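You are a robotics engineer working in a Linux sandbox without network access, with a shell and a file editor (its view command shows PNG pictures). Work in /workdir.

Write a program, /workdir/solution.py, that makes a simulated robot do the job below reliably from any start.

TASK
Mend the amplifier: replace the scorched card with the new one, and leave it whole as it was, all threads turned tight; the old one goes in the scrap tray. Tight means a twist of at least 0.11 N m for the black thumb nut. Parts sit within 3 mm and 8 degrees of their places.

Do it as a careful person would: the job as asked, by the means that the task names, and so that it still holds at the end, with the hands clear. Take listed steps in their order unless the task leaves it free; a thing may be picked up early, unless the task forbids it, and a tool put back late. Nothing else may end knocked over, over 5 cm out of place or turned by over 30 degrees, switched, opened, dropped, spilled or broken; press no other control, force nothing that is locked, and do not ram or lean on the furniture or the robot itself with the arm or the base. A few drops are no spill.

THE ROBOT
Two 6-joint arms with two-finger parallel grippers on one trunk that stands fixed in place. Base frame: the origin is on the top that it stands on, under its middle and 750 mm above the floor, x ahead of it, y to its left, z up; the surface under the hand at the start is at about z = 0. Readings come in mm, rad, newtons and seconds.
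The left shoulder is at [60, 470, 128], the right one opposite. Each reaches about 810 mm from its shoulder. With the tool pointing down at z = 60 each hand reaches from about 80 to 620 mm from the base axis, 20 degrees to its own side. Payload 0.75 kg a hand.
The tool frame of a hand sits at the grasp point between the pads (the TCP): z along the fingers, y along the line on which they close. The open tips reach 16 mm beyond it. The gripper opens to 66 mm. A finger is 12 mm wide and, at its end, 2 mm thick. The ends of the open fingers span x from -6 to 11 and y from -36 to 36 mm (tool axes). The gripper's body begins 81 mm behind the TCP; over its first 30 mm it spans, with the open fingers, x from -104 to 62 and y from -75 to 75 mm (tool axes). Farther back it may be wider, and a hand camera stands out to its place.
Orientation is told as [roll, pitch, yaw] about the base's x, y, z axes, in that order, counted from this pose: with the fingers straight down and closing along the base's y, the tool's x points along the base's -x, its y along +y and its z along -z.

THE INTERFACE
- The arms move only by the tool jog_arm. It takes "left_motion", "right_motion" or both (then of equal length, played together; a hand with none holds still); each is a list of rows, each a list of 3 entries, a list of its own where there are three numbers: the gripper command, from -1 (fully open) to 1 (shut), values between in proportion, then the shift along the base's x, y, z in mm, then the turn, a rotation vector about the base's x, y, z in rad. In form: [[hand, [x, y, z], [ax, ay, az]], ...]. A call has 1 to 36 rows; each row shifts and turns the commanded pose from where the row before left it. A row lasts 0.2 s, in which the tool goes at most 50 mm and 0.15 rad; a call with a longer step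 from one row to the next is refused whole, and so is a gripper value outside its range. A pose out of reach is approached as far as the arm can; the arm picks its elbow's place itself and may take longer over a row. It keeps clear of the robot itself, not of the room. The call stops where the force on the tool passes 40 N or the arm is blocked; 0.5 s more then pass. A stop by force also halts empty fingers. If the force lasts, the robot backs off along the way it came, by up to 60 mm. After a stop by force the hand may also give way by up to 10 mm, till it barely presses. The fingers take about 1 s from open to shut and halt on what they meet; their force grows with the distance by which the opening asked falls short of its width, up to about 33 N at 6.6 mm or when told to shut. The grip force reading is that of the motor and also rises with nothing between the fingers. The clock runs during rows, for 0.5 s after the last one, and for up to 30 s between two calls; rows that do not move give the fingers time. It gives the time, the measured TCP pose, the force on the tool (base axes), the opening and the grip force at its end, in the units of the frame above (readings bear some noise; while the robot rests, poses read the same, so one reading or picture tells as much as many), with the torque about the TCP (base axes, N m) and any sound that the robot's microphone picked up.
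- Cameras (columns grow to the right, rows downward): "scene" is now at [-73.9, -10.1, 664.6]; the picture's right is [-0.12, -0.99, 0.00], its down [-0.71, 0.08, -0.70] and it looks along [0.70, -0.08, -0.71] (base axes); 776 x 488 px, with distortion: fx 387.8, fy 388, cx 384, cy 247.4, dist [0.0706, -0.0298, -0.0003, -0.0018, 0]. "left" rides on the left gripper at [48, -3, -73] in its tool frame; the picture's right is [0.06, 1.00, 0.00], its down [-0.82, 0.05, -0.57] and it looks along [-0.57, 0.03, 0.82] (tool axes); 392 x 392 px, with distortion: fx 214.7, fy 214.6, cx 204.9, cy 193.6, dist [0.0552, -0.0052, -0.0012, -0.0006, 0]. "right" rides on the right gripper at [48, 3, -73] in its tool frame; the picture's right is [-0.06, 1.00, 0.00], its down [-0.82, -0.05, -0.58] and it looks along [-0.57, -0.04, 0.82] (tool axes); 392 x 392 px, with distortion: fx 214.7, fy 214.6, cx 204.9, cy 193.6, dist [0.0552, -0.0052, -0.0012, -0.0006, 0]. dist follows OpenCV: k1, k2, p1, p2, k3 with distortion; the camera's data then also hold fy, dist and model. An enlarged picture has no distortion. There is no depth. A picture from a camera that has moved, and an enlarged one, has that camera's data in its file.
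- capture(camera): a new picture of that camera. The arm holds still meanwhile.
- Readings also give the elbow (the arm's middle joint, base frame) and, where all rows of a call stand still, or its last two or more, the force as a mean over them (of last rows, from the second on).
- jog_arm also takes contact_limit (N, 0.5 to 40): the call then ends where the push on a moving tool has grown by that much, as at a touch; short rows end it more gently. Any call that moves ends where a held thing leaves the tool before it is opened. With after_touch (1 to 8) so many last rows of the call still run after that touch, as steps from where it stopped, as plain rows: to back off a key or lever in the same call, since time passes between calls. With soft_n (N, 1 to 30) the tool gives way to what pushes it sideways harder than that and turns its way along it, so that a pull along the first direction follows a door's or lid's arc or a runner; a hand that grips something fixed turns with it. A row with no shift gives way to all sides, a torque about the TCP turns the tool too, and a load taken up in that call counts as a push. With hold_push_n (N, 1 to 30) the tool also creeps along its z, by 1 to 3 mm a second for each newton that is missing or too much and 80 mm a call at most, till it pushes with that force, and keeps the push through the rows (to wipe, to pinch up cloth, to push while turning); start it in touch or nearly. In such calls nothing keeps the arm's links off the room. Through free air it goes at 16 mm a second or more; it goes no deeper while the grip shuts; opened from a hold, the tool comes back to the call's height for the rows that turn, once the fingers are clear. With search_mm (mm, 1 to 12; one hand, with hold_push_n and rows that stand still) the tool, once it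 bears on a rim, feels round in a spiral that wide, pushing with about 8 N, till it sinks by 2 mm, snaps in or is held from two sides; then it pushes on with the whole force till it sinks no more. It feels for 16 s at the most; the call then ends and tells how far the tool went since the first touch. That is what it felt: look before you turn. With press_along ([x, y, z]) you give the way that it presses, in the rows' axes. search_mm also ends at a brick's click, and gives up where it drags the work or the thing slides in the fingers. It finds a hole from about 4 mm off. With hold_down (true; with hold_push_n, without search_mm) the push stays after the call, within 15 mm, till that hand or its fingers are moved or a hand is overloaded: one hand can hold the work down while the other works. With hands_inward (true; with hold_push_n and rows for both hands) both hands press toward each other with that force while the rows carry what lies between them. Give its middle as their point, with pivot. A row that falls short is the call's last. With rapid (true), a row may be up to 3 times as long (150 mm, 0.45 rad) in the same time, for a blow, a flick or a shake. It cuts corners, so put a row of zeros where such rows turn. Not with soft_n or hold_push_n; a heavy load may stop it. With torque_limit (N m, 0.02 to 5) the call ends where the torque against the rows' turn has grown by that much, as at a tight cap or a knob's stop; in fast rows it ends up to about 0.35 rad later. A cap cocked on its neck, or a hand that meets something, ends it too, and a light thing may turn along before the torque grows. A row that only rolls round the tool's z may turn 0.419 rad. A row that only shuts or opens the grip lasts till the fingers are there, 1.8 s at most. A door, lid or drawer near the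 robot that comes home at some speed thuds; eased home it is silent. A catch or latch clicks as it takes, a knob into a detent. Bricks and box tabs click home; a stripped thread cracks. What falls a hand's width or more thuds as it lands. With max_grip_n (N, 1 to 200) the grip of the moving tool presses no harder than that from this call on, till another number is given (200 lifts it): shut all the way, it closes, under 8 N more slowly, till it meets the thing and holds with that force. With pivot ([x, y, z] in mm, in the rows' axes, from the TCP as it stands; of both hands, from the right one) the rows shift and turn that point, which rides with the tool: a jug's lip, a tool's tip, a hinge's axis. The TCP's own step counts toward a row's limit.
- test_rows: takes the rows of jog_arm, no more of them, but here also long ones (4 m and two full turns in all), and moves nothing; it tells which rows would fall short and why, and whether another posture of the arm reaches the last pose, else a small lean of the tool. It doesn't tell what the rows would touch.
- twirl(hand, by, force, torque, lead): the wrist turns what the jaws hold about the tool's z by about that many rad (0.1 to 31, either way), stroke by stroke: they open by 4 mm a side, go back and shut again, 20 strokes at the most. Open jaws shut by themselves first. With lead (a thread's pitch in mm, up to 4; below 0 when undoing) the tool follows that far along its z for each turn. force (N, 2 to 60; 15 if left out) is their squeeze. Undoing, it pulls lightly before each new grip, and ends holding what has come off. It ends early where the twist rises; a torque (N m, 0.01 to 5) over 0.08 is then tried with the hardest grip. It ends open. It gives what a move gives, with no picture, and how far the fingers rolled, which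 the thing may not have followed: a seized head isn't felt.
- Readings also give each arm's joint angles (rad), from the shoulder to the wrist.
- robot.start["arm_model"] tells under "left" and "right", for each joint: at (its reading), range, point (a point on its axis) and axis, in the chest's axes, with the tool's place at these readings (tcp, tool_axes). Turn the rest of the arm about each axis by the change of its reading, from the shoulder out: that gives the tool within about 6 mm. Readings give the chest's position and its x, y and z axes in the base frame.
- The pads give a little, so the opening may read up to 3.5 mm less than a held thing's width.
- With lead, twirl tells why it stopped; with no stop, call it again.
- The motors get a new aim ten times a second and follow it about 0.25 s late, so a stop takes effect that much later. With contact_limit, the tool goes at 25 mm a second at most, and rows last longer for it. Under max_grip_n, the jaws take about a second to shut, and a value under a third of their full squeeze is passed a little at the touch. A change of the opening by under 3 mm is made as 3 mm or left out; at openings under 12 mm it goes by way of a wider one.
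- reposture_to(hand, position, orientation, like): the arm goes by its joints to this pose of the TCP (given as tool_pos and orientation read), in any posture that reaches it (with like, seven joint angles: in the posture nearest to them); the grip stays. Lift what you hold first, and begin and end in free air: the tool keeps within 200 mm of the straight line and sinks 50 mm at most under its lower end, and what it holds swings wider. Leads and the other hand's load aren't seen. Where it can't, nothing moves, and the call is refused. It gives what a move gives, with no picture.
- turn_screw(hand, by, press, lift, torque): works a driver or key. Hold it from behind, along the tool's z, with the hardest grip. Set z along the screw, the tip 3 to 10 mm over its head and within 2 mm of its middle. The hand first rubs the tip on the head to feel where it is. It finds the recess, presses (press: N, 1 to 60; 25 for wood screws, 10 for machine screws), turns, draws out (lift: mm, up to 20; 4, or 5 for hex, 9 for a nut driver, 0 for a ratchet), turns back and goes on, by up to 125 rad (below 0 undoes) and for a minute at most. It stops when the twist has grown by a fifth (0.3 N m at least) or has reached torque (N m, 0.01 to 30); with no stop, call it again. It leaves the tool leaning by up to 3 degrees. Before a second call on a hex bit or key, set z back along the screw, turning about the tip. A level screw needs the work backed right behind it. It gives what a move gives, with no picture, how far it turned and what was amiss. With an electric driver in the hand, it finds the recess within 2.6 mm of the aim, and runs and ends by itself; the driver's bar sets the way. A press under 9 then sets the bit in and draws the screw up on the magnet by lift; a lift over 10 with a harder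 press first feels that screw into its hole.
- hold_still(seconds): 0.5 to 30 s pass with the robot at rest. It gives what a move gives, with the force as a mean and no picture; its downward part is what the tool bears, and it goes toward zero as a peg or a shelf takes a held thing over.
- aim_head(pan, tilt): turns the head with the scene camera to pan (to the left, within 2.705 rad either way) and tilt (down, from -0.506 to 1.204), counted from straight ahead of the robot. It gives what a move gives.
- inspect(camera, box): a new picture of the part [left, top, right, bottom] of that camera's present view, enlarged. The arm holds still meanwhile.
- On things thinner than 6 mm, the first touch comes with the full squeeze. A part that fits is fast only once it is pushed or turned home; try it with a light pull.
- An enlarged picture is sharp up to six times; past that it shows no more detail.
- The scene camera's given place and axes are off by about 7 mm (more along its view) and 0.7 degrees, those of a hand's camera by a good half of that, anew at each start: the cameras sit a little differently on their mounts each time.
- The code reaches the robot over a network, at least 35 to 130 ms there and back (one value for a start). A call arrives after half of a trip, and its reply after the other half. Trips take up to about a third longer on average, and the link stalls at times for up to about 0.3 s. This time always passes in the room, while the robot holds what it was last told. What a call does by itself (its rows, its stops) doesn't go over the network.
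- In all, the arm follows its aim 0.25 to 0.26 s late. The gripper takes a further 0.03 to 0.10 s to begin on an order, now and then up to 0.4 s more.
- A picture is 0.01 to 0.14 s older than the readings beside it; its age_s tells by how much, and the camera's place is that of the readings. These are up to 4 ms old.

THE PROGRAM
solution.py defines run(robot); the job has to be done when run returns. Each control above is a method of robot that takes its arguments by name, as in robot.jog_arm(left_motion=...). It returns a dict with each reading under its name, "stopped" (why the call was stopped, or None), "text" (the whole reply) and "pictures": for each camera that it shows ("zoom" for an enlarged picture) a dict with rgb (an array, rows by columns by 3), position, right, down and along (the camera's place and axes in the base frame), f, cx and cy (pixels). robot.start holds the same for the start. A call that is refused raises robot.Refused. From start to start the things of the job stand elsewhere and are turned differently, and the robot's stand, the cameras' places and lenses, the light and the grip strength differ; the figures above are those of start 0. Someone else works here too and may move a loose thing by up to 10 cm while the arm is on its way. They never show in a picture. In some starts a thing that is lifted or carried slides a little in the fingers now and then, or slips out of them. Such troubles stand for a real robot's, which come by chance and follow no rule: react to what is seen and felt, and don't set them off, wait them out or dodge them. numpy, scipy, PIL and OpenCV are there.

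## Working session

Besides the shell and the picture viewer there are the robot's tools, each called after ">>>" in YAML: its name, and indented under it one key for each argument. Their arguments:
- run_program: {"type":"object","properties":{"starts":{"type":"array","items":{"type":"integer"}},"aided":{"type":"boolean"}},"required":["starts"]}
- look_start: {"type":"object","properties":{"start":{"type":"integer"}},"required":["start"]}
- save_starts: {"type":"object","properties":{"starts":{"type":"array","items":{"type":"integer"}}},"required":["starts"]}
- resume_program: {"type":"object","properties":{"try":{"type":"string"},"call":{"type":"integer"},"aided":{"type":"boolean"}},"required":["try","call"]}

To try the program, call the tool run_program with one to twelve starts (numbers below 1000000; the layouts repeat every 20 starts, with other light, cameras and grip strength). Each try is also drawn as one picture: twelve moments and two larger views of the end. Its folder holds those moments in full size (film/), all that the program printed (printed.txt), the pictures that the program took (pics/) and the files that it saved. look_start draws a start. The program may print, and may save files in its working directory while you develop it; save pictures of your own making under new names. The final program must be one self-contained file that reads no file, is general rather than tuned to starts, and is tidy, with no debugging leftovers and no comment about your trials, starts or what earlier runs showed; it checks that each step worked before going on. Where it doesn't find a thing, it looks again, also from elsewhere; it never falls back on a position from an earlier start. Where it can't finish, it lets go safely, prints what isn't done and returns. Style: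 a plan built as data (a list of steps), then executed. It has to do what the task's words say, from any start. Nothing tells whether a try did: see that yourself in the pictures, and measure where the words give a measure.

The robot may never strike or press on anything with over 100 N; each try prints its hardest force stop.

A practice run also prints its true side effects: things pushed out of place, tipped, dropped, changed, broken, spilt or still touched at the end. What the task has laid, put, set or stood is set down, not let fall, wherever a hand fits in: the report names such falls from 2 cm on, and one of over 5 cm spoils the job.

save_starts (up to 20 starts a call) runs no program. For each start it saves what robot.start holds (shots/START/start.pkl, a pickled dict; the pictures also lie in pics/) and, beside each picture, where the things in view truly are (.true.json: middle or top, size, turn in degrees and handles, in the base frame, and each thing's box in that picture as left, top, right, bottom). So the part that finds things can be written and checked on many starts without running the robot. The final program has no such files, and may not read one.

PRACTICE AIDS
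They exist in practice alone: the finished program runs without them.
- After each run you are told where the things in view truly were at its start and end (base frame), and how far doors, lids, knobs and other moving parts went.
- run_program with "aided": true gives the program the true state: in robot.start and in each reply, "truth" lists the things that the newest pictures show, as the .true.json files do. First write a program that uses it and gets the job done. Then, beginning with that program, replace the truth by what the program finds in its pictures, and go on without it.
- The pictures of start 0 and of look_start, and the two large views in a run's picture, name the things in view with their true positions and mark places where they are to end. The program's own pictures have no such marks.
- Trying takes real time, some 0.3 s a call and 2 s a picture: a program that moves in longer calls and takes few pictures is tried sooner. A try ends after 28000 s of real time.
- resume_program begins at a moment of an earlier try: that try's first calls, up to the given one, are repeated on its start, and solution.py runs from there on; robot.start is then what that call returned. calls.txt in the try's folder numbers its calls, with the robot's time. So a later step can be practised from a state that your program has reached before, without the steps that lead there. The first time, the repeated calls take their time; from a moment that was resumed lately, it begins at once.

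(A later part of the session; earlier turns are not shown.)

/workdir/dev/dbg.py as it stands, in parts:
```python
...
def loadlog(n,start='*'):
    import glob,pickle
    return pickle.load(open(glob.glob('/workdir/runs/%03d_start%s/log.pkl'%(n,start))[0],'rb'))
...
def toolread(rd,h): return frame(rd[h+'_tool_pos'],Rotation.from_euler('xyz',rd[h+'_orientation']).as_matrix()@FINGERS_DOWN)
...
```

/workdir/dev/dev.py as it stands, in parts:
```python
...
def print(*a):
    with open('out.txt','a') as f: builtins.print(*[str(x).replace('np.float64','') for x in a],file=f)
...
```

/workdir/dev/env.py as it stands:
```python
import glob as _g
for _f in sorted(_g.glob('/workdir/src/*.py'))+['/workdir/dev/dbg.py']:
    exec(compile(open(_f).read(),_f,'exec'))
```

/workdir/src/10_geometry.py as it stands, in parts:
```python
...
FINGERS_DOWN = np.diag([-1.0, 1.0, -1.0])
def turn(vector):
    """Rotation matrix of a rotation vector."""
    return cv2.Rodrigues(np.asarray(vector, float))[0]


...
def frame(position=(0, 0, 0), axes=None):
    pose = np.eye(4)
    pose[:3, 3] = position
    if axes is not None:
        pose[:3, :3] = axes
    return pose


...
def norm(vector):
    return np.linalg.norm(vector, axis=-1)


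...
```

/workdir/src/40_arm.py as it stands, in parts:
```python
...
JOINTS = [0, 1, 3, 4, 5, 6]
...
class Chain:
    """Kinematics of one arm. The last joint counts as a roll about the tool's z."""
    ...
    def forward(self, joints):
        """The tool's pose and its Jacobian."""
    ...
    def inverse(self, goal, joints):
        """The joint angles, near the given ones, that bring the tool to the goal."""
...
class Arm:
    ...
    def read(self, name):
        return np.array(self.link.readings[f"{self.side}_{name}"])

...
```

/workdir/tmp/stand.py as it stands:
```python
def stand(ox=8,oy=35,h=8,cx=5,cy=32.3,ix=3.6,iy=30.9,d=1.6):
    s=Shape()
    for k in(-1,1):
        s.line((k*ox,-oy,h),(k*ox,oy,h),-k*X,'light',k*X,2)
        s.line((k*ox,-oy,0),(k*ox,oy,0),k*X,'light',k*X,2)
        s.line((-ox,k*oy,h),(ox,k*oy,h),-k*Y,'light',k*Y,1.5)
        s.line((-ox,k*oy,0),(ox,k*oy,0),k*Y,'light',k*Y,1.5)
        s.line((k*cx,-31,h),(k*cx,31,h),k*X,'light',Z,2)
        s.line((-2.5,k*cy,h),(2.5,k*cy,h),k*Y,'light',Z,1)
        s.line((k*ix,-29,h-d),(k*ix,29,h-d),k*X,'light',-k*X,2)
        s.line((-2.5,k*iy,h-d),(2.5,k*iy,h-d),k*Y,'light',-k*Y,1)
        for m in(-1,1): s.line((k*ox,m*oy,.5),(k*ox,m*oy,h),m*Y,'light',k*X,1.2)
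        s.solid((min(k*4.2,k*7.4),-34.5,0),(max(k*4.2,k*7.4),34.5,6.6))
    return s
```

View /workdir/tmp/b.png

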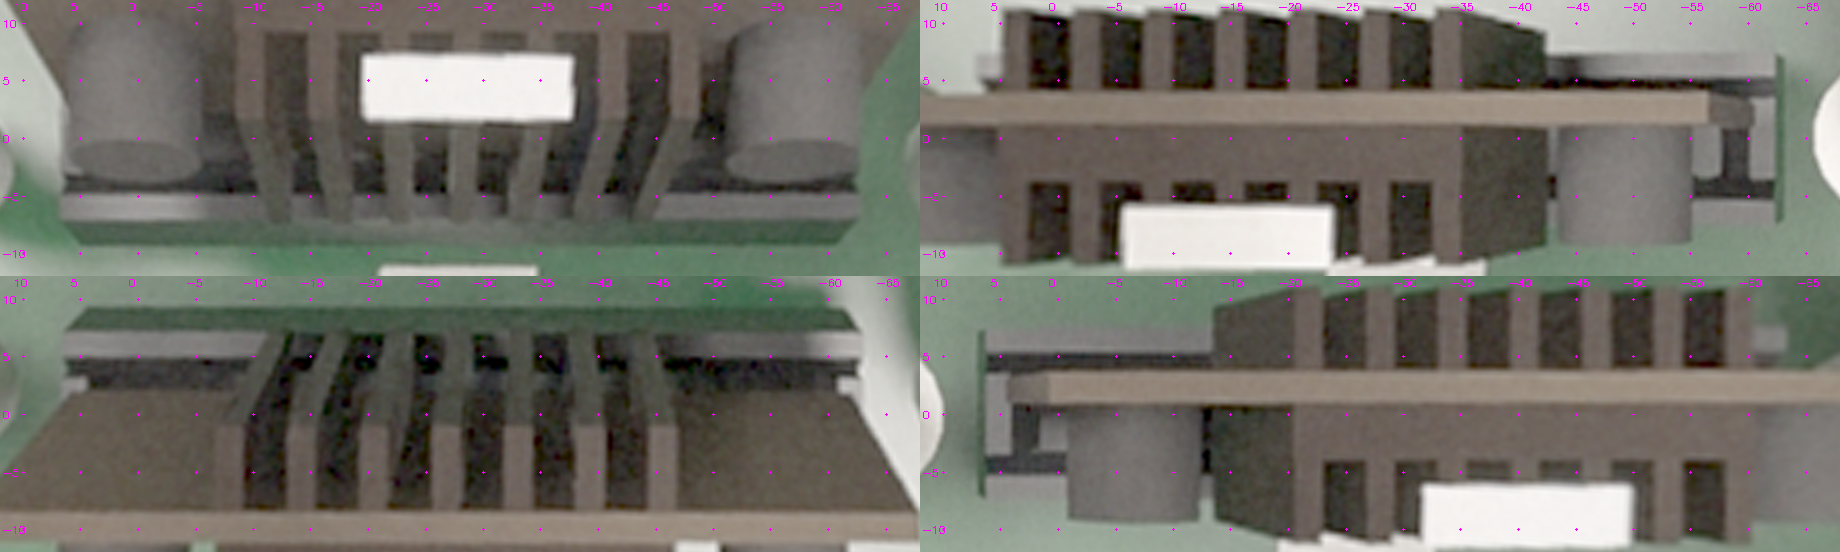

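```bash
cd /workdir
cat > tmp/t.py <<'EOF'
exec(open('/workdir/dev/env.py').read())
st,LOG=loadlog(13,1)
for r in LOG:
    if r[3].get('stopped'): print(r[3]['stopped']); break
# stiffness regression
for run,s,h in((15,5,'left'),(13,9,'left'),(13,9,'right'),(13,0,'right'),(13,3,'left')):
    st,LOG=loadlog(run,s); ch=Chain(st['arm_model'][h],np.array(st['chest position'])); cmd=None; E=[];T=[];Q=[]
    for n,c,kw,r,rd in LOG:
        if c=='reposture_to' and kw['hand']==h: cmd=frame(kw['position'],Rotation.from_euler('xyz',kw['orientation']).as_matrix()@FINGERS_DOWN)
        if c=='jog_arm' and h+'_motion' in kw:
            for g,d,w in kw[h+'_motion']: cmd=frame(cmd[:3,3]+d,turn(w)@cmd[:3,:3])
            q=ch.inverse(toolread(rd,h),np.array(rd[h+'_joint angles'])[JOINTS]*ch.signs); qc=ch.inverse(cmd,q)
            Jm=ch.forward(q)[1]; tau=Jm.T@np.r_[np.array(rd[h+'_force']),np.array(rd[h+'_moment'])*1000]/1000
            E.append(qc-q);T.append(tau);Q.append(np.r_[q,norm(ch.forward(q)[0][:2,3]-ch.points[0,:2])])
    E,T,Q=map(np.array,(E,T,Q)); o=[]
    for j in range(6):
        A=np.c_[T[:,j],np.ones(len(T))] if j not in(1,2) else np.c_[T[:,j],np.ones(len(T)),np.sin(Q[:,1]),np.cos(Q[:,1]),np.sin(Q[:,1]+Q[:,2]),np.cos(Q[:,1]+Q[:,2])]
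        c=np.linalg.lstsq(A,E[:,j],rcond=None)[0]; A2=A.copy(); A2[:,0]=E[:,j]; c2=np.linalg.lstsq(A2,T[:,j],rcond=None)[0]
        o.append('J%d k %.0f/%.0f res %.1f'%(j+1,-1/c[0],-c2[0],np.std(E[:,j]-A@c)*1e3))
    print(run,s,h,len(E),o)
EOF
python3 tmp/t.py; grep -h -A0 "axis test" -A1 runs/013_start*/out.txt | grep fix | awk '{print $0}' | sed 's/.*\] \[\(.*\)\] \[.*/\1/' | paste - - - - 
```

```text
stopped in row 5 (right hand): the force on the tool passed its limit at 40 N (the readings are from after the stop); the commanded pose is now the measured one
15 5 left 37 ['J1 k 624/28 res 2.3', 'J2 k 607/303 res 7.3', 'J3 k 320/296 res 3.9', 'J4 k -361/-11 res 2.5', 'J5 k -288/-105 res 8.5', 'J6 k 27/11 res 3.1']
13 9 left 47 ['J1 k 186/50 res 2.3', 'J2 k 321/137 res 5.5', 'J3 k 786/80 res 5.8', 'J4 k 217/11 res 2.4', 'J5 k 866/30 res 5.3', 'J6 k 13/8 res 5.2']
13 9 right 66 ['J1 k 1483/12 res 1.9', 'J2 k 289/110 res 6.3', 'J3 k 405/145 res 6.4', 'J4 k 409/11 res 2.5', 'J5 k 5575/8 res 5.4', 'J6 k 16/10 res 5.0']
13 0 right 60 ['J1 k 285/28 res 3.0', 'J2 k 342/83 res 7.6', 'J3 k 399/110 res 7.4', 'J4 k 449/12 res 2.0', 'J5 k 1279/36 res 6.2', 'J6 k 15/9 res 5.2']
13 3 left 42 ['J1 k 366/34 res 2.0', 'J2 k 199/138 res 4.2', 'J3 k 359/164 res 3.1', 'J4 k 491/9 res 2.2', 'J5 k 576/46 res 3.3', 'J6 k 10/8 res 4.1']
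-4.6 -8.5 -1.4	-4.4 -8.  -2.2	-4.5 -8.  -1.9	-4.5 -7.8 -2.1
 1.9  2.7 -1.2	 1.6  2.6 -1.7	 2.5  3.1 -1.4	 2.2  3.3 -0.4
 1.2  0.  -2.3	 1.9 -0.1 -2.8	 2.  -0.3 -2.7	 1.7  0.4 -2.8
-1.8  4.5 -0.7	-1.7  4.7 -0.9	-1.4  4.9 -0.8	-2.3  5.3  0.7
 1.6 -1.7 -3.4	 2.  -1.5 -3.8	 2.  -1.7 -3.7	 2.2 -1.6 -3.7
-0.9 -1.1 -3.1	-1.1 -1.3 -3.3	-0.7 -0.9 -2.9	-0.9 -0.6 -2.2
 3.2  2.4 -1.2	 3.5  2.5 -1.9	 3.7  2.4 -1.6	 3.6  2.6 -1.6
 0.6  4.2 -4.8	 0.4  4.2 -5. 	 0.7  4.4 -5. 	 0.4  4.9 -4.4
 1.2  1.3 -1.5	 1.6  1.3 -2.1	 1.8  1.3 -1.8	 1.6  1.6 -1.9
-2.4  4.5 -0.8	-2.6  4.2 -1.3	-2.2  4.8 -1.2	-2.4  5.2 -0.3
-3.2 -6.5 -4.5	-2.7 -6.5 -4.9	-2.4 -6.5 -4.7	-2.4 -6.4 -5.1
 2.2  2.9 -2.4	 2.3  2.6 -2.6	 2.6  3.1 -2.7	 2.4  3.5 -1.8
```

```bash
cd /workdir && ls && ls src dev runs tmp | head -150 && wc -l src/* dev/*.py
```

```text
dev
pics
runs
shots
solution.py
src
start0
tmp
dev:
an.py
arm0.py
base.py
dbg.py
dev.py
e1.py
e10.py
e11.py
e2.py
e3.py
e4.py
e5.py
e6.py
e7.py
e8.py
e9.py
env.py
fit0.py
kin.py
mk.py
mont.py
proto.py

runs:
002_start5
003_start5
004_start5
005_start5
005_start6
005_start7
006_start5
007_start5
007_start6
008_start5
009_start5
010_start5
011_start5
012_start5
013_start0
013_start1
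013_start15
013_start3
013_start5
013_start9
014_start5
015_start5

src:
00_head.py
10_geometry.py
20_vision.py
30_shapes.py
40_arm.py

tmp:
a.png
a1.py
a10.py
a2.py
a3.py
a4.py
a5.py
a6.py
a7.py
a8.py
a9.py
b.png
card.py
cards.png
case.pkl
case.py
m.png
m0.png
m12.png
m18.png
m6.png
r.png
stand.py
t.py
t2.py
   10 src/00_head.py
   78 src/10_geometry.py
  242 src/20_vision.py
   41 src/30_shapes.py
  256 src/40_arm.py
   42 dev/an.py
   94 dev/arm0.py
   29 dev/base.py
   68 dev/dbg.py
   50 dev/dev.py
   19 dev/e1.py
   32 dev/e10.py
   25 dev/e11.py
   22 dev/e2.py
   21 dev/e3.py
   18 dev/e4.py
   25 dev/e5.py
   20 dev/e6.py
   22 dev/e7.py
   51 dev/e8.py
   59 dev/e9.py
    3 dev/env.py
  106 dev/fit0.py
   19 dev/kin.py
   12 dev/mk.py
   16 dev/mont.py
   23 dev/proto.py
 1403 total
```

```bash
cd /workdir && cat src/00_head.py src/10_geometry.py src/20_vision.py src/30_shapes.py
```

```text
"""Replaces the scorched card of the bench amplifier. Units are mm, rad, N and N m."""

import itertools
from functools import cached_property
from typing import NamedTuple

import cv2
import numpy as np
from scipy.spatial.transform import Rotation

# ------------------------------------------------------------------ geometry

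inv = np.linalg.inv
X, Y, Z = np.eye(3)
FINGERS_DOWN = np.diag([-1.0, 1.0, -1.0])


def turn(vector):
    """Rotation matrix of a rotation vector."""
    return cv2.Rodrigues(np.asarray(vector, float))[0]


def turn_of(matrix):
    """Rotation vector of a rotation matrix or pose."""
    return Rotation.from_matrix(matrix[:3, :3]).as_rotvec()


def frame(position=(0, 0, 0), axes=None):
    pose = np.eye(4)
    pose[:3, 3] = position
    if axes is not None:
        pose[:3, :3] = axes
    return pose


def flat(x, y, z, yaw=0.0):
    return frame((x, y, z), turn(Z * yaw))


def shifted(pose, shift):
    return frame(pose[:3, 3] + shift, pose[:3, :3])


def at_height(pose, z):
    return shifted(pose, Z * (z - pose[2, 3]))


def spin(vector):
    return frame(axes=turn(vector))


def carry(pose, points):
    return np.asarray(points, float) @ pose[:3, :3].T + pose[:3, 3]


def yaw_of(pose):
    return np.arctan2(pose[1, 0] - pose[0, 1], pose[0, 0] + pose[1, 1])


def lean_of(pose):
    return np.arccos(np.clip(pose[2, 2], -1, 1))


def wrap(angle, period=2 * np.pi):
    return (angle + period / 2) % period - period / 2


def norm(vector):
    return np.linalg.norm(vector, axis=-1)


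def pointing_down(position, yaw=0.0, pitch=0.0):
    """Tool pose with the fingers down, turned by yaw and leant about their closing line."""
    return frame(position, turn(Z * yaw) @ turn(Y * pitch) @ FINGERS_DOWN)


def nudged(pose, twist, pivot=(0, 0, 0)):
    """The pose shifted and turned in its own axes, about a point of its own."""
    axes = turn(twist[3:])
    return pose @ frame(twist[:3] + pivot - axes @ pivot, axes)


def difference(pose, other, pivot=(0, 0, 0)):
    """The twist by which nudged() makes the other pose of this one."""
    step = inv(pose) @ other
    return np.r_[carry(step, pivot) - pivot, turn_of(step)]


# -------------------------------------------------------------------- vision

TONES = {"light": (1 / 3, 1 / 3, 1 / 3), "blue": (-1, 0, 1), "yellow": (0.5, 0.5, -1),
         "green": (-0.8, 1.6, -0.8), "red": (1, -0.5, -0.5)}


def sample(image, pixels):
    pixels = pixels.astype(np.float32)
    return cv2.remap(image, pixels[..., 0], pixels[..., 1], cv2.INTER_LINEAR,
                     borderMode=cv2.BORDER_REPLICATE)


class View:
    """A picture with its lens, and the parts of it that the fingers hide."""

    def __init__(self, picture):
        self.rgb = picture["rgb"].astype(np.float32)
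        self.focal = np.array([picture["f"], picture.get("fy", picture["f"])])
        self.centre = np.array([picture["cx"], picture["cy"]])
        self.dist = np.array(picture.get("dist", np.zeros(5)), float)
        axes = np.stack([picture["right"], picture["down"], picture["along"]], 1)
        self.pose = frame(picture["position"], Rotation.from_matrix(axes).as_matrix())
        self.hidden = np.ones(self.rgb.shape[:2], np.float32)
        self.hidden[3:-3, 3:-3] = 0
        self.solids = []
        self.layers = {}

    def project(self, points):
        """Pixels of points that are given in the camera's frame."""
        depth = np.maximum(points[..., 2], 1.0)
        x, y = points[..., 0] / depth, points[..., 1] / depth
        k1, k2, p1, p2, k3 = self.dist
        r = np.minimum(x * x + y * y, 1.9)
        gain = 1 + r * (k1 + r * (k2 + r * k3))
        bent = np.stack([x * gain + 2 * p1 * x * y + p2 * (r + 2 * x * x),
                         y * gain + p1 * (r + 2 * y * y) + 2 * p2 * x * y], -1)
        return np.clip(bent * self.focal + self.centre, -9000, 9000)

    def hide(self, outline, margin):
        """Masks a polygon that is given in the camera's frame."""
        pixels = np.round(self.project(outline)).astype(np.int32)
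        cv2.fillPoly(self.hidden, [pixels], 1)
        cv2.polylines(self.hidden, [pixels], True, 1, 2 * margin + 1)

    def tone(self, name, blur):
        if (name, blur) not in self.layers:
            mixed = self.rgb @ np.float32(TONES[name])
            self.layers[name, blur] = cv2.GaussianBlur(mixed, (0, 0), blur)
        return self.layers[name, blur]

    def slopes(self, name, blur):
        """Gradient of a tone, relative to the brightness around it."""
        if (name, blur, "slopes") not in self.layers:
            scale = (1 - self.hidden) * blur / 8 / (self.tone("light", 2 * blur) + 30)
            self.layers[name, blur, "slopes"] = np.dstack(
                [cv2.Sobel(self.tone(name, blur), cv2.CV_32F, *way) * scale
                 for way in ((1, 0), (0, 1))])
        return self.layers[name, blur, "slopes"]


class Shape:
    """The edges that a thing shows and the boxes with which it hides others."""

    def __init__(self):
        self.rows, self.boxes = [], []

    def line(self, a, b, side, tone, facing=(0, 0, 0), step=3.0, trim=0.8):
        """An edge from a to b; the tone is stronger toward side; seen only from facing."""
        a, b = np.array(a, float), np.array(b, float)
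        length = norm(b - a)
        count = max(1, round(length / step))
        for s in np.linspace(trim, length - trim, count) if count > 1 else [length / 2]:
            self.rows.append(([*(a + (b - a) * s / length), *((b - a) / length), *side, *facing],
                              tone))
        return self

    def outline(self, corners, top, tone, sign=1, bottom=None, **spacing):
        """A level anticlockwise polygon; with a bottom, the silhouette of that prism."""
        for a, b in zip(corners, np.roll(corners, -1, 0)):
            out = np.array([b[1] - a[1], a[0] - b[0], 0]) / norm(np.subtract(b, a))
            if bottom is None:
                self.line((*a, top), (*b, top), -sign * out, tone, Z, **spacing)
            else:
                self.line((*a, top), (*b, top), -sign * out, tone, -out, **spacing)
                self.line((*a, bottom), (*b, bottom), -sign * out, tone, out, **spacing)
        return self

    def solid(self, low, high):
        self.boxes.append((np.array(low, float), np.array(high, float)))
        return self

    def plus(self, other, pose=np.eye(4)):
        """A new shape: this one and another at a pose that keeps the axes parallel."""
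        both = Shape()
        both.rows = self.rows + [
            ([*carry(pose, row[:3]), *(np.reshape(row[3:], (3, 3)) @ pose[:3, :3].T).ravel()], tone)
            for row, tone in other.rows]
        ends = [carry(pose, box) for box in other.boxes]
        both.boxes = self.boxes + [(e.min(0), e.max(0)) for e in ends]
        return both

    @cached_property
    def arrays(self):
        table = np.array([row for row, _ in self.rows])
        return (*np.split(table, 4, 1), np.array([tone for _, tone in self.rows]))


def oblong(x, y, half_x, half_y):
    return [(x - half_x, y - half_y), (x + half_x, y - half_y),
            (x + half_x, y + half_y), (x - half_x, y + half_y)]


def circle(x, y, radius, count=24):
    angles = np.arange(count) * 2 * np.pi / count
    return np.c_[x + radius * np.cos(angles), y + radius * np.sin(angles)] * 1.0


def blocked(eye, points, boxes):
    """Which points a box hides from the eye."""
    ray = eye - points
    ray = np.where(abs(ray) < 1e-6, 1e-6, ray)
    hit = np.zeros(len(points), bool)
    for low, high in boxes:
        a, b = (low - points) / ray, (high - points) / ray
        enter = np.maximum(np.minimum(a, b).max(1), 0)
        leave = np.minimum(np.maximum(a, b).min(1), 1)
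        hit |= (leave - enter) * norm(ray) > 0.7
    return hit


def seen_edges(view, shape, pose):
    """Edge points that face the camera, with their tones, pixels and normals in the picture."""
    points, along, side, facing, tones = shape.arrays
    eye = inv(pose)[:3, 3]
    keep = (np.sum((eye - points) * facing, 1) >= 0) & (carry(pose, points)[:, 2] > 25)
    keep[keep] = ~blocked(eye, points[keep], shape.boxes)
    for place, boxes in view.solids:
        theirs = inv(place)
        keep[keep] = ~blocked(theirs[:3, 3], carry(theirs @ pose, points[keep]), boxes)
    points, along, side, tones = points[keep], along[keep], side[keep], tones[keep]
    pixels, ahead, beside = (view.project(carry(pose, points + 0.3 * d)) for d in (0, along, side))
    normals = (ahead - pixels)[:, ::-1] * [-1, 1]
    normals /= norm(normals)[:, None] + 1e-9
    normals *= np.sign(np.sum((beside - pixels) * normals, 1))[:, None]
    return points, tones, pixels, normals


def find_edges(view, shape, pose, reach):
    """For each visible edge point, the best matching edge in the picture within reach."""
    points, tones, pixels, normals = seen_edges(view, shape, pose)
    if len(points):
        clear = sample(view.hidden, pixels[:, None])[:, 0] < 0.01
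        points, tones, pixels, normals = points[clear], tones[clear], pixels[clear], normals[clear]
    if not len(points):
        return points, pixels, normals, np.zeros(0)
    steps = np.arange(-reach - 1, reach + 1.01, 0.5)
    probes = pixels[:, None] + steps[:, None] * normals[:, None]
    profile = np.zeros(probes.shape[:2])
    for tone in set(tones):
        profile[tones == tone] = sample(view.tone(tone, 0.8), probes[tones == tone])
    level = sample(view.tone("light", 3.0), pixels[:, None]) + 30
    rise = (profile[:, 4:] - profile[:, :-4]) / level * (sample(view.hidden, probes[:, 2:-2]) < 0.5)
    steps = steps[2:-2]
    peak = (rise[:, 1:-1] >= rise[:, :-2]) & (rise[:, 1:-1] >= rise[:, 2:])
    merit = np.sqrt(np.maximum(rise[:, 1:-1], 0)) * peak * np.exp(-(steps[1:-1] / reach) ** 2)
    at, row = merit.argmax(1) + 1, np.arange(len(points))
    a, b, c = rise[row, at - 1], rise[row, at], rise[row, at + 1]
    offset = steps[at] + 0.25 * np.clip((a - c) / np.minimum(a - 2 * b + c, -1e-6), -2, 2)
    trust = np.clip((b - 0.03) / 0.06, 0, 1) * (merit.max(1) > 0)
    return points, pixels + offset[:, None] * normals, normals, trust


class Fit(NamedTuple):
    pose: np.ndarray      # of the shape, in the camera's frame
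    matched: float        # edge points that lie on an edge of the picture
    share: float          # their share of the visible ones
    spread: np.ndarray    # standard deviations of the six freedoms


def refine(views, shape, start, expected, doubt, pivot, reaches=(6, 4, 3, 2.5)):
    """Robust least squares on the edges; doubt bounds the twist from the expected pose."""
    pose, stiffness = start, np.diag(1 / np.square(doubt))
    for reach in reaches:
        found = [(view, *find_edges(view, shape, pose, reach * np.sqrt(view.focal[0] / 215)))
                 for view in views]
        for _ in range(3):
            matrix, vector = stiffness.copy(), -stiffness @ difference(expected, pose, pivot)
            matched = visible = 0
            for view, points, targets, normals, trust in found:
                local = carry(pose, points)
                pixels = view.project(local)
                miss = np.sum((targets - pixels) * normals, 1)
                slope = np.stack([np.sum((view.project(local + 0.01 * axis) - pixels) * normals, 1)
                                  for axis in pose[:3, :3].T], 1) * 100
                rows = np.c_[slope, np.cross(points - pivot, slope)]
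                grain = np.sqrt(view.focal[0] / 215)
                weight = trust / (1 + (miss / (0.3 * reach * grain)) ** 2) ** 2
                matrix += rows.T @ (rows * weight[:, None]) / (0.7 * grain) ** 2
                vector += rows.T @ (weight * miss) / (0.7 * grain) ** 2
                matched, visible = matched + weight.sum(), visible + len(points)
            pose = nudged(pose, np.linalg.solve(matrix, vector), pivot)
    return Fit(pose, matched, matched / max(visible, 1), np.sqrt(np.diag(inv(matrix))))


def search(view, shape, expected, spans, pivot, count=4):
    """The few best poses on a grid of shifts and turns about z around the expected one."""
    pixel = norm(carry(expected, pivot)) / view.focal[0]
    blur = float(np.clip(np.round(max(spans[:2]) / pixel / 14), 1.5, 6))
    size = np.median(norm(shape.arrays[0][:, :2] - pivot[:2])) + 1
    step = 1.3 * blur * pixel
    xs, ys, zs, yaws = (np.linspace(-span, span, 2 * round(span / pitch) + 1) * (span >= pitch / 2)
                        for span, pitch in zip(spans, (step, step, 2.5 * step, step / size)))
    shifts = np.stack(np.meshgrid(xs, ys, zs), -1).reshape(-1, 3)
    scores = np.zeros((len(yaws), len(shifts)))
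    for score, yaw in zip(scores, yaws):
        pose = nudged(expected, np.array([0, 0, 0, 0, 0, yaw]), pivot)
        points, tones, pixels, normals = seen_edges(view, shape, pose)
        near = np.flatnonzero(norm(pixels - view.rgb.shape[1::-1] / np.float32(2))
                              < view.rgb.shape[1] * 0.75 + max(spans[:2]) / pixel)
        near = near[::len(near) // 250 + 1]
        for tone in set(tones[near]):
            k = near[tones[near] == tone]
            probes = view.project(carry(pose, points[k])[:, None] + shifts @ expected[:3, :3].T)
            rise = np.sum(sample(view.slopes(tone, blur), probes) * normals[k, None], -1)
            score += np.clip(rise, -0.03, 0.06).sum(0)
    best = []
    for _ in range(count):
        i, j = np.unravel_index(scores.argmax(), scores.shape)
        best.append(nudged(expected, np.r_[shifts[j], 0, 0, yaws[i]], pivot))
        scores[np.hypot(norm(shifts - shifts[j]), (yaws[:, None] - yaws[i]) * size) < 3 * step] = -99
    return best


def locate(views, shape, expected, doubt, pivot=(0, 0, 0), count=3):
    """The pose of a shape in the camera's frame, sought within twice the doubt."""
    pivot, doubt = np.array(pivot, float), np.array(doubt, float)
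    starts = search(views[0], shape, expected, 2 * doubt[[0, 1, 2, 5]], pivot, count)
    fits = [refine(views, shape, start, expected, doubt, pivot) for start in starts]
    return max(fits, key=lambda fit: fit.matched * fit.share
               - np.sum((difference(expected, fit.pose, pivot) / doubt) ** 2) / 2)


# -------------------------------------------------------- what things look like

STUDS = np.array([(-51, 81), (51, 81), (-51, -81), (51, -81)], float)


def finger_corners(gap, side):
    """Corners of a finger's silhouette in the tool frame, from its inner root to its outer."""
    y = side * (gap / 2 + 0.3)
    low, high = np.array([-2.6, y, 16]), np.array([7.7, y, 16])
    back = high + [0, side * 1.2, 0]
    return low + [-15.5, side * 3.9, -70], low, high, back, back + [8.9, side * 15.6, -40]


def finger_shape(gap):
    shape = Shape()
    for side in (-1, 1):
        root, low, high, back, ridge = finger_corners(gap, side)
        shape.line(low, high, -side * Y, "light", step=0.8)
        shape.line(back, back + 0.6 * (ridge - back), X, "light", step=1.2)
        shape.line(low, low + 0.35 * (root - low), -side * Y, "light", step=1.2)
    return shape


def nut_shape():
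    """Origin in the middle of its foot."""
    shape = Shape().outline(circle(0, 0, 11, 36), 14, "light", -1, bottom=0)
    return shape.solid((-8, -8, 0), (8, 8, 14)).solid((-11, -4, 0), (11, 4, 14)) \
        .solid((-4, -11, 0), (4, 11, 14))


def lid_shape():
    """Origin in the middle of its underside."""
    shape = Shape().outline(oblong(0, 0, 65, 95), 3, "blue", bottom=0, trim=2)
    for x, y in itertools.product(range(-28, 29, 8), (-45, 45)):
        shape.outline(oblong(x, y, 1.5, 13), 3.1, "light", -1, step=7, trim=1.5)
    return shape.solid((-36, -8, 3), (36, 8, 26))


NUT, LID = nut_shape(), lid_shape()
```

```bash
cd /workdir && cat src/40_arm.py
```

```text
# ---------------------------------------------------------------------- arms

JOINTS = [0, 1, 3, 4, 5, 6]
DEAD_BAND = np.array([5, 11, 5.5, 3, 4, 5]) * 1e-3   # by which friction holds each joint back
JITTER = np.array([1.3, 2, 2.2, 1.8, 2.2, 2]) * 1e-3  # by which a joint that moves lands off
WRIST_END = 2.925                                     # the last joint's reach either way
FINE = (0.5, 0.5, 0.8, 0.012, 0.012, 0.012)
FAIR = (0.9, 0.9, 1.1, 0.018, 0.018, 0.025)
ROUGH = (1.5, 1.5, 1.5, 0.025, 0.025, 0.025)


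class Trouble(Exception):
    """A step has not worked as it should."""


class Link:
    """The robot, and its newest readings."""

    def __init__(self, robot):
        self.robot, self.readings = robot, robot.start

    def call(self, control, **arguments):
        reply = getattr(self.robot, control)(**arguments)
        if "time_s" in reply:
            self.readings = reply
        return reply

    def view(self, camera, box=None):
        if box is None:
            return View(self.call("capture", camera=camera)["pictures"][camera])
        box = [int(round(edge)) for edge in box]
        return View(self.call("inspect", camera=camera, box=box)["pictures"]["zoom"])


class Chain:
    """Kinematics of one arm. The last joint counts as a roll about the tool's z."""

    def __init__(self, model, chest):
        axes = Rotation.from_matrix(np.array(model["tool_axes"]).T).as_matrix()
        self.tool = frame(np.array(model["tcp"]) + chest, axes)
        self.signs = np.r_[np.ones(5), np.sign(np.dot(model["axis"][6], axes[:, 2]))]
        self.zero = np.array(model["at"])[JOINTS] * self.signs
        self.points = np.array(model["point"])[JOINTS] + chest
        self.axes = np.array(model["axis"])[JOINTS] * self.signs[:, None]
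        self.axes /= norm(self.axes)[:, None]
        self.limits = np.array(model["range"])[JOINTS]

    def forward(self, joints):
        """The tool's pose and its Jacobian."""
        pose, axes, points = np.eye(4), [], []
        for axis, point, angle in zip(self.axes, self.points, joints - self.zero):
            axes.append(pose[:3, :3] @ axis)
            points.append(carry(pose, point))
            step = turn(axis * angle)
            pose = pose @ frame(point - step @ point, step)
        pose = pose @ self.tool
        return pose, np.vstack([np.cross(axes, pose[:3, 3] - np.array(points)).T, np.array(axes).T])

    def inverse(self, goal, joints):
        """The joint angles, near the given ones, that bring the tool to the goal."""
        joints, lever = np.array(joints, float), np.array([1, 1, 1, 200, 200, 200])
        for _ in range(40):
            pose, jacobian = self.forward(joints)
            miss = np.r_[goal[:3, 3] - pose[:3, 3], turn_of(goal @ inv(pose))] * lever
            if norm(miss) < 0.01:
                break
            jacobian = jacobian * lever[:, None]
            step = np.linalg.solve(jacobian.T @ jacobian + 20 * np.eye(6), jacobian.T @ miss)
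            joints += step / max(1, abs(step).max() / 0.4)
        return joints


class Arm:
    """One arm. Poses are true ones: the readings, corrected by what its camera has shown."""

    def __init__(self, link, side):
        self.link, self.side, self.sign = link, side, 1 if side == "left" else -1
        start = link.robot.start
        self.chain = Chain(start["arm_model"][side], np.array(start["chest position"]))
        self.mount = inv(self.reading) @ View(start["pictures"][side]).pose
        self.twist, self.shift = np.eye(3), np.zeros(3)
        self.command, self.bias, self.grip = self.reading, np.zeros(6), -1.0

    def read(self, name):
        return np.array(self.link.readings[f"{self.side}_{name}"])

    @property
    def reading(self):
        axes = Rotation.from_euler("xyz", self.read("orientation")).as_matrix() @ FINGERS_DOWN
        return frame(self.read("tool_pos"), axes)

    @property
    def pose(self):
        reading = self.reading
        return frame(reading[:3, 3] + self.shift, self.twist @ reading[:3, :3])

    @property
    def joints(self):
        return self.chain.inverse(self.reading, self.read("joint angles")[JOINTS] * self.chain.signs)

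    @property
    def gap(self):
        return float(self.read("finger_gap"))

    def as_read(self, pose):
        return frame(pose[:3, 3] - self.shift, self.twist.T @ pose[:3, :3])

    def correct(self, pose):
        """Takes note of where the tool truly is."""
        self.twist = pose[:3, :3] @ self.reading[:3, :3].T
        self.shift = pose[:3, 3] - self.reading[:3, 3]

    def sag(self, joints):
        """By how much the command must lead the joints to bear the arm's weight."""
        radius = norm(self.chain.forward(joints)[0][:2, 3] - self.chain.points[0, :2])
        return self.bias + np.array([0, -0.07 * (radius - 200), -9, 0, 0, 0]) * 1e-3

    def order(self, joints, way=0):
        """The command that holds the joints there, or brings them there moving that way."""
        return self.chain.forward(joints + self.sag(joints) + way * DEAD_BAND)[0]

    def strain(self):
        """How far each joint is from where its command would leave it."""
        joints = self.joints
        return self.chain.inverse(self.command, joints) - joints - self.sag(joints)

    def learn(self, before, way):
        """Adapts the sag to how the joints have followed a move through free air."""
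        strain, moved = self.strain(), way * (self.joints - before) > 0.0015
        self.bias += np.clip(np.where(moved, 0.6 * (strain - way * DEAD_BAND),
                                      0.7 * (strain - np.clip(strain, -DEAD_BAND, DEAD_BAND))),
                             -0.006, 0.006)

    def rows(self, *commands):
        """Rows that lead through the commands, none longer than a row may be."""
        rows = []
        for command in commands:
            shift, swing = command[:3, 3] - self.command[:3, 3], turn_of(command @ inv(self.command))
            parts = int(max(norm(shift) / 48, norm(swing) / 0.147)) + 1
            rows += [[self.grip, (shift / parts).tolist(), (swing / parts).tolist()]] * parts
            self.command = command
        return rows

    def gripping(self, gap):
        """The row that opens or shuts the fingers."""
        self.grip = float(np.clip(1 - gap / 33, -1, 1))
        return self.rows(self.command)

    def rolling(self, angle, rate=0.418):
        """The rows that turn the last joint alone."""
        count = int(abs(angle) / rate) + 1
        self.command = self.command @ spin(Z * angle)
        return [[self.grip, [0, 0, 0], (self.command[:3, 2] * angle / count).tolist()]] * count

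    def send(self, rows, **options):
        for first in range(0, len(rows), 36):
            reply = self.link.call("jog_arm", **{f"{self.side}_motion": rows[first:first + 36]},
                                   **options)
            if reply["stopped"]:
                return reply["stopped"]
        return None

    def reposture(self, pose):
        """Goes to a pose through free air, and so learns the command anew."""
        self.command = self.as_read(pose)
        angles = Rotation.from_matrix(self.command[:3, :3] @ FINGERS_DOWN).as_euler("xyz")
        self.link.call("reposture_to", hand=self.side, position=self.command[:3, 3].tolist(),
                       orientation=angles.tolist())

    def line(self, joints, goal, pace):
        """Rows for a straight line with each joint's friction allowed for, and how it ends."""
        start, end = self.chain.forward(joints)[0], self.as_read(goal)
        shift, swing = end[:3, 3] - start[:3, 3], turn_of(end @ inv(start))
        count = int(max(norm(shift) / pace, norm(swing) / 0.12)) + 1
        rows = []
        for part in np.arange(1, count + 1) / count:
            ahead = self.chain.inverse(frame(start[:3, 3] + shift * part,
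                                             turn(swing * part) @ start[:3, :3]), joints)
            way = np.sign(ahead - joints) * (abs(ahead - joints) * count > 0.003)
            rows += self.rows(self.order(ahead, way))
            joints = ahead
        return rows, joints, way

    def move(self, goal, pace=25.0, free=True):
        """A straight line at about pace mm a row."""
        before = self.joints
        rows, _, way = self.line(before, goal, pace)
        if not self.send(rows + self.rows(self.command)) and free:
            self.learn(before, way)

    def travel(self, goal, height):
        """Up to a height, across with the wrist turned the way that is open, and down."""
        joints, rows = self.joints, []
        if self.pose[2, 3] < height - 3:
            rows, joints, _ = self.line(joints, at_height(self.pose, height), 30)
        above = at_height(goal, max(height, goal[2, 3]))
        angle = wrap(self.chain.inverse(self.as_read(above), joints)[5]) - joints[5]
        if abs(angle) > 1.0:
            rows += self.rolling(angle)
            joints = joints + np.eye(6)[5] * angle
        across, joints, way = self.line(joints, above, 42)
        rows, before = rows + across, self.joints
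        if goal[2, 3] < height - 3:
            rows += self.rows(self.command)
            before, (down, _, way) = joints, self.line(joints, goal, 22)
            rows += down
        if not self.send(rows + self.rows(self.command)):
            self.learn(before, way)

    def settle(self, goal, tolerance=FINE, tries=8):
        """Nudges as few joints as will do until the tool is within tolerance of the goal."""
        end, scale = self.as_read(goal), 1 / np.array(tolerance)
        for attempt in range(tries + 1):
            reading, joints = self.reading, self.joints
            miss = scale * np.r_[end[:3, 3] - reading[:3, 3], turn_of(end @ inv(reading))]
            if miss @ miss < 2 or attempt == tries:
                return miss @ miss
            jacobian, choices = self.chain.forward(joints)[1] * scale[:, None], []
            for used in list(itertools.product((0, 1), repeat=6))[1:]:
                columns = jacobian * used
                step = np.linalg.lstsq(columns, miss, rcond=None)[0] * used
                choices.append((np.sum((miss - columns @ step) ** 2)
                                + np.sum((columns * JITTER) ** 2) / 2, step))
            step = min(choices, key=lambda choice: choice[0])[1]
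            self.send(self.rows(*[self.order(joints + step, np.sign(step))] * 2))
            self.learn(joints, np.sign(step))

    def easing(self):
        """The row that takes the strain off the joints."""
        return self.rows(self.order(self.joints))

    def jaws(self, gap, **options):
        """Opens or shuts the fingers with the joints at ease."""
        self.send(self.easing() + self.gripping(gap), **options)

    def view(self, box=None):
        """A picture of the hand's camera, with the fingers masked and the true pose."""
        view = self.link.view(self.side, box)
        view.pose = self.pose @ self.mount
        for side in (-1, 1):
            corners = finger_corners(self.gap, side)
            outline = [*corners, corners[-1] + side * 90 * Y, corners[0] + side * 90 * Y]
            view.hide(carry(inv(self.mount), outline), round(view.focal[0] / 90))
        return view

    def calibrate(self):
        """Finds the camera's place on the hand from where it sees the fingertips."""
        self.jaws(30)
        view = self.link.view(self.side, (130, 105, 280, 255))
        fit = locate([view], finger_shape(self.gap), inv(self.mount),
                     (4.5, 4.5, 4.5, 0.003, 0.003, 0.003), (0, 0, 10))
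        if fit.share < 0.6:
            raise Trouble("the fingertips don't stand out in the picture")
        self.mount = inv(fit.pose)
```

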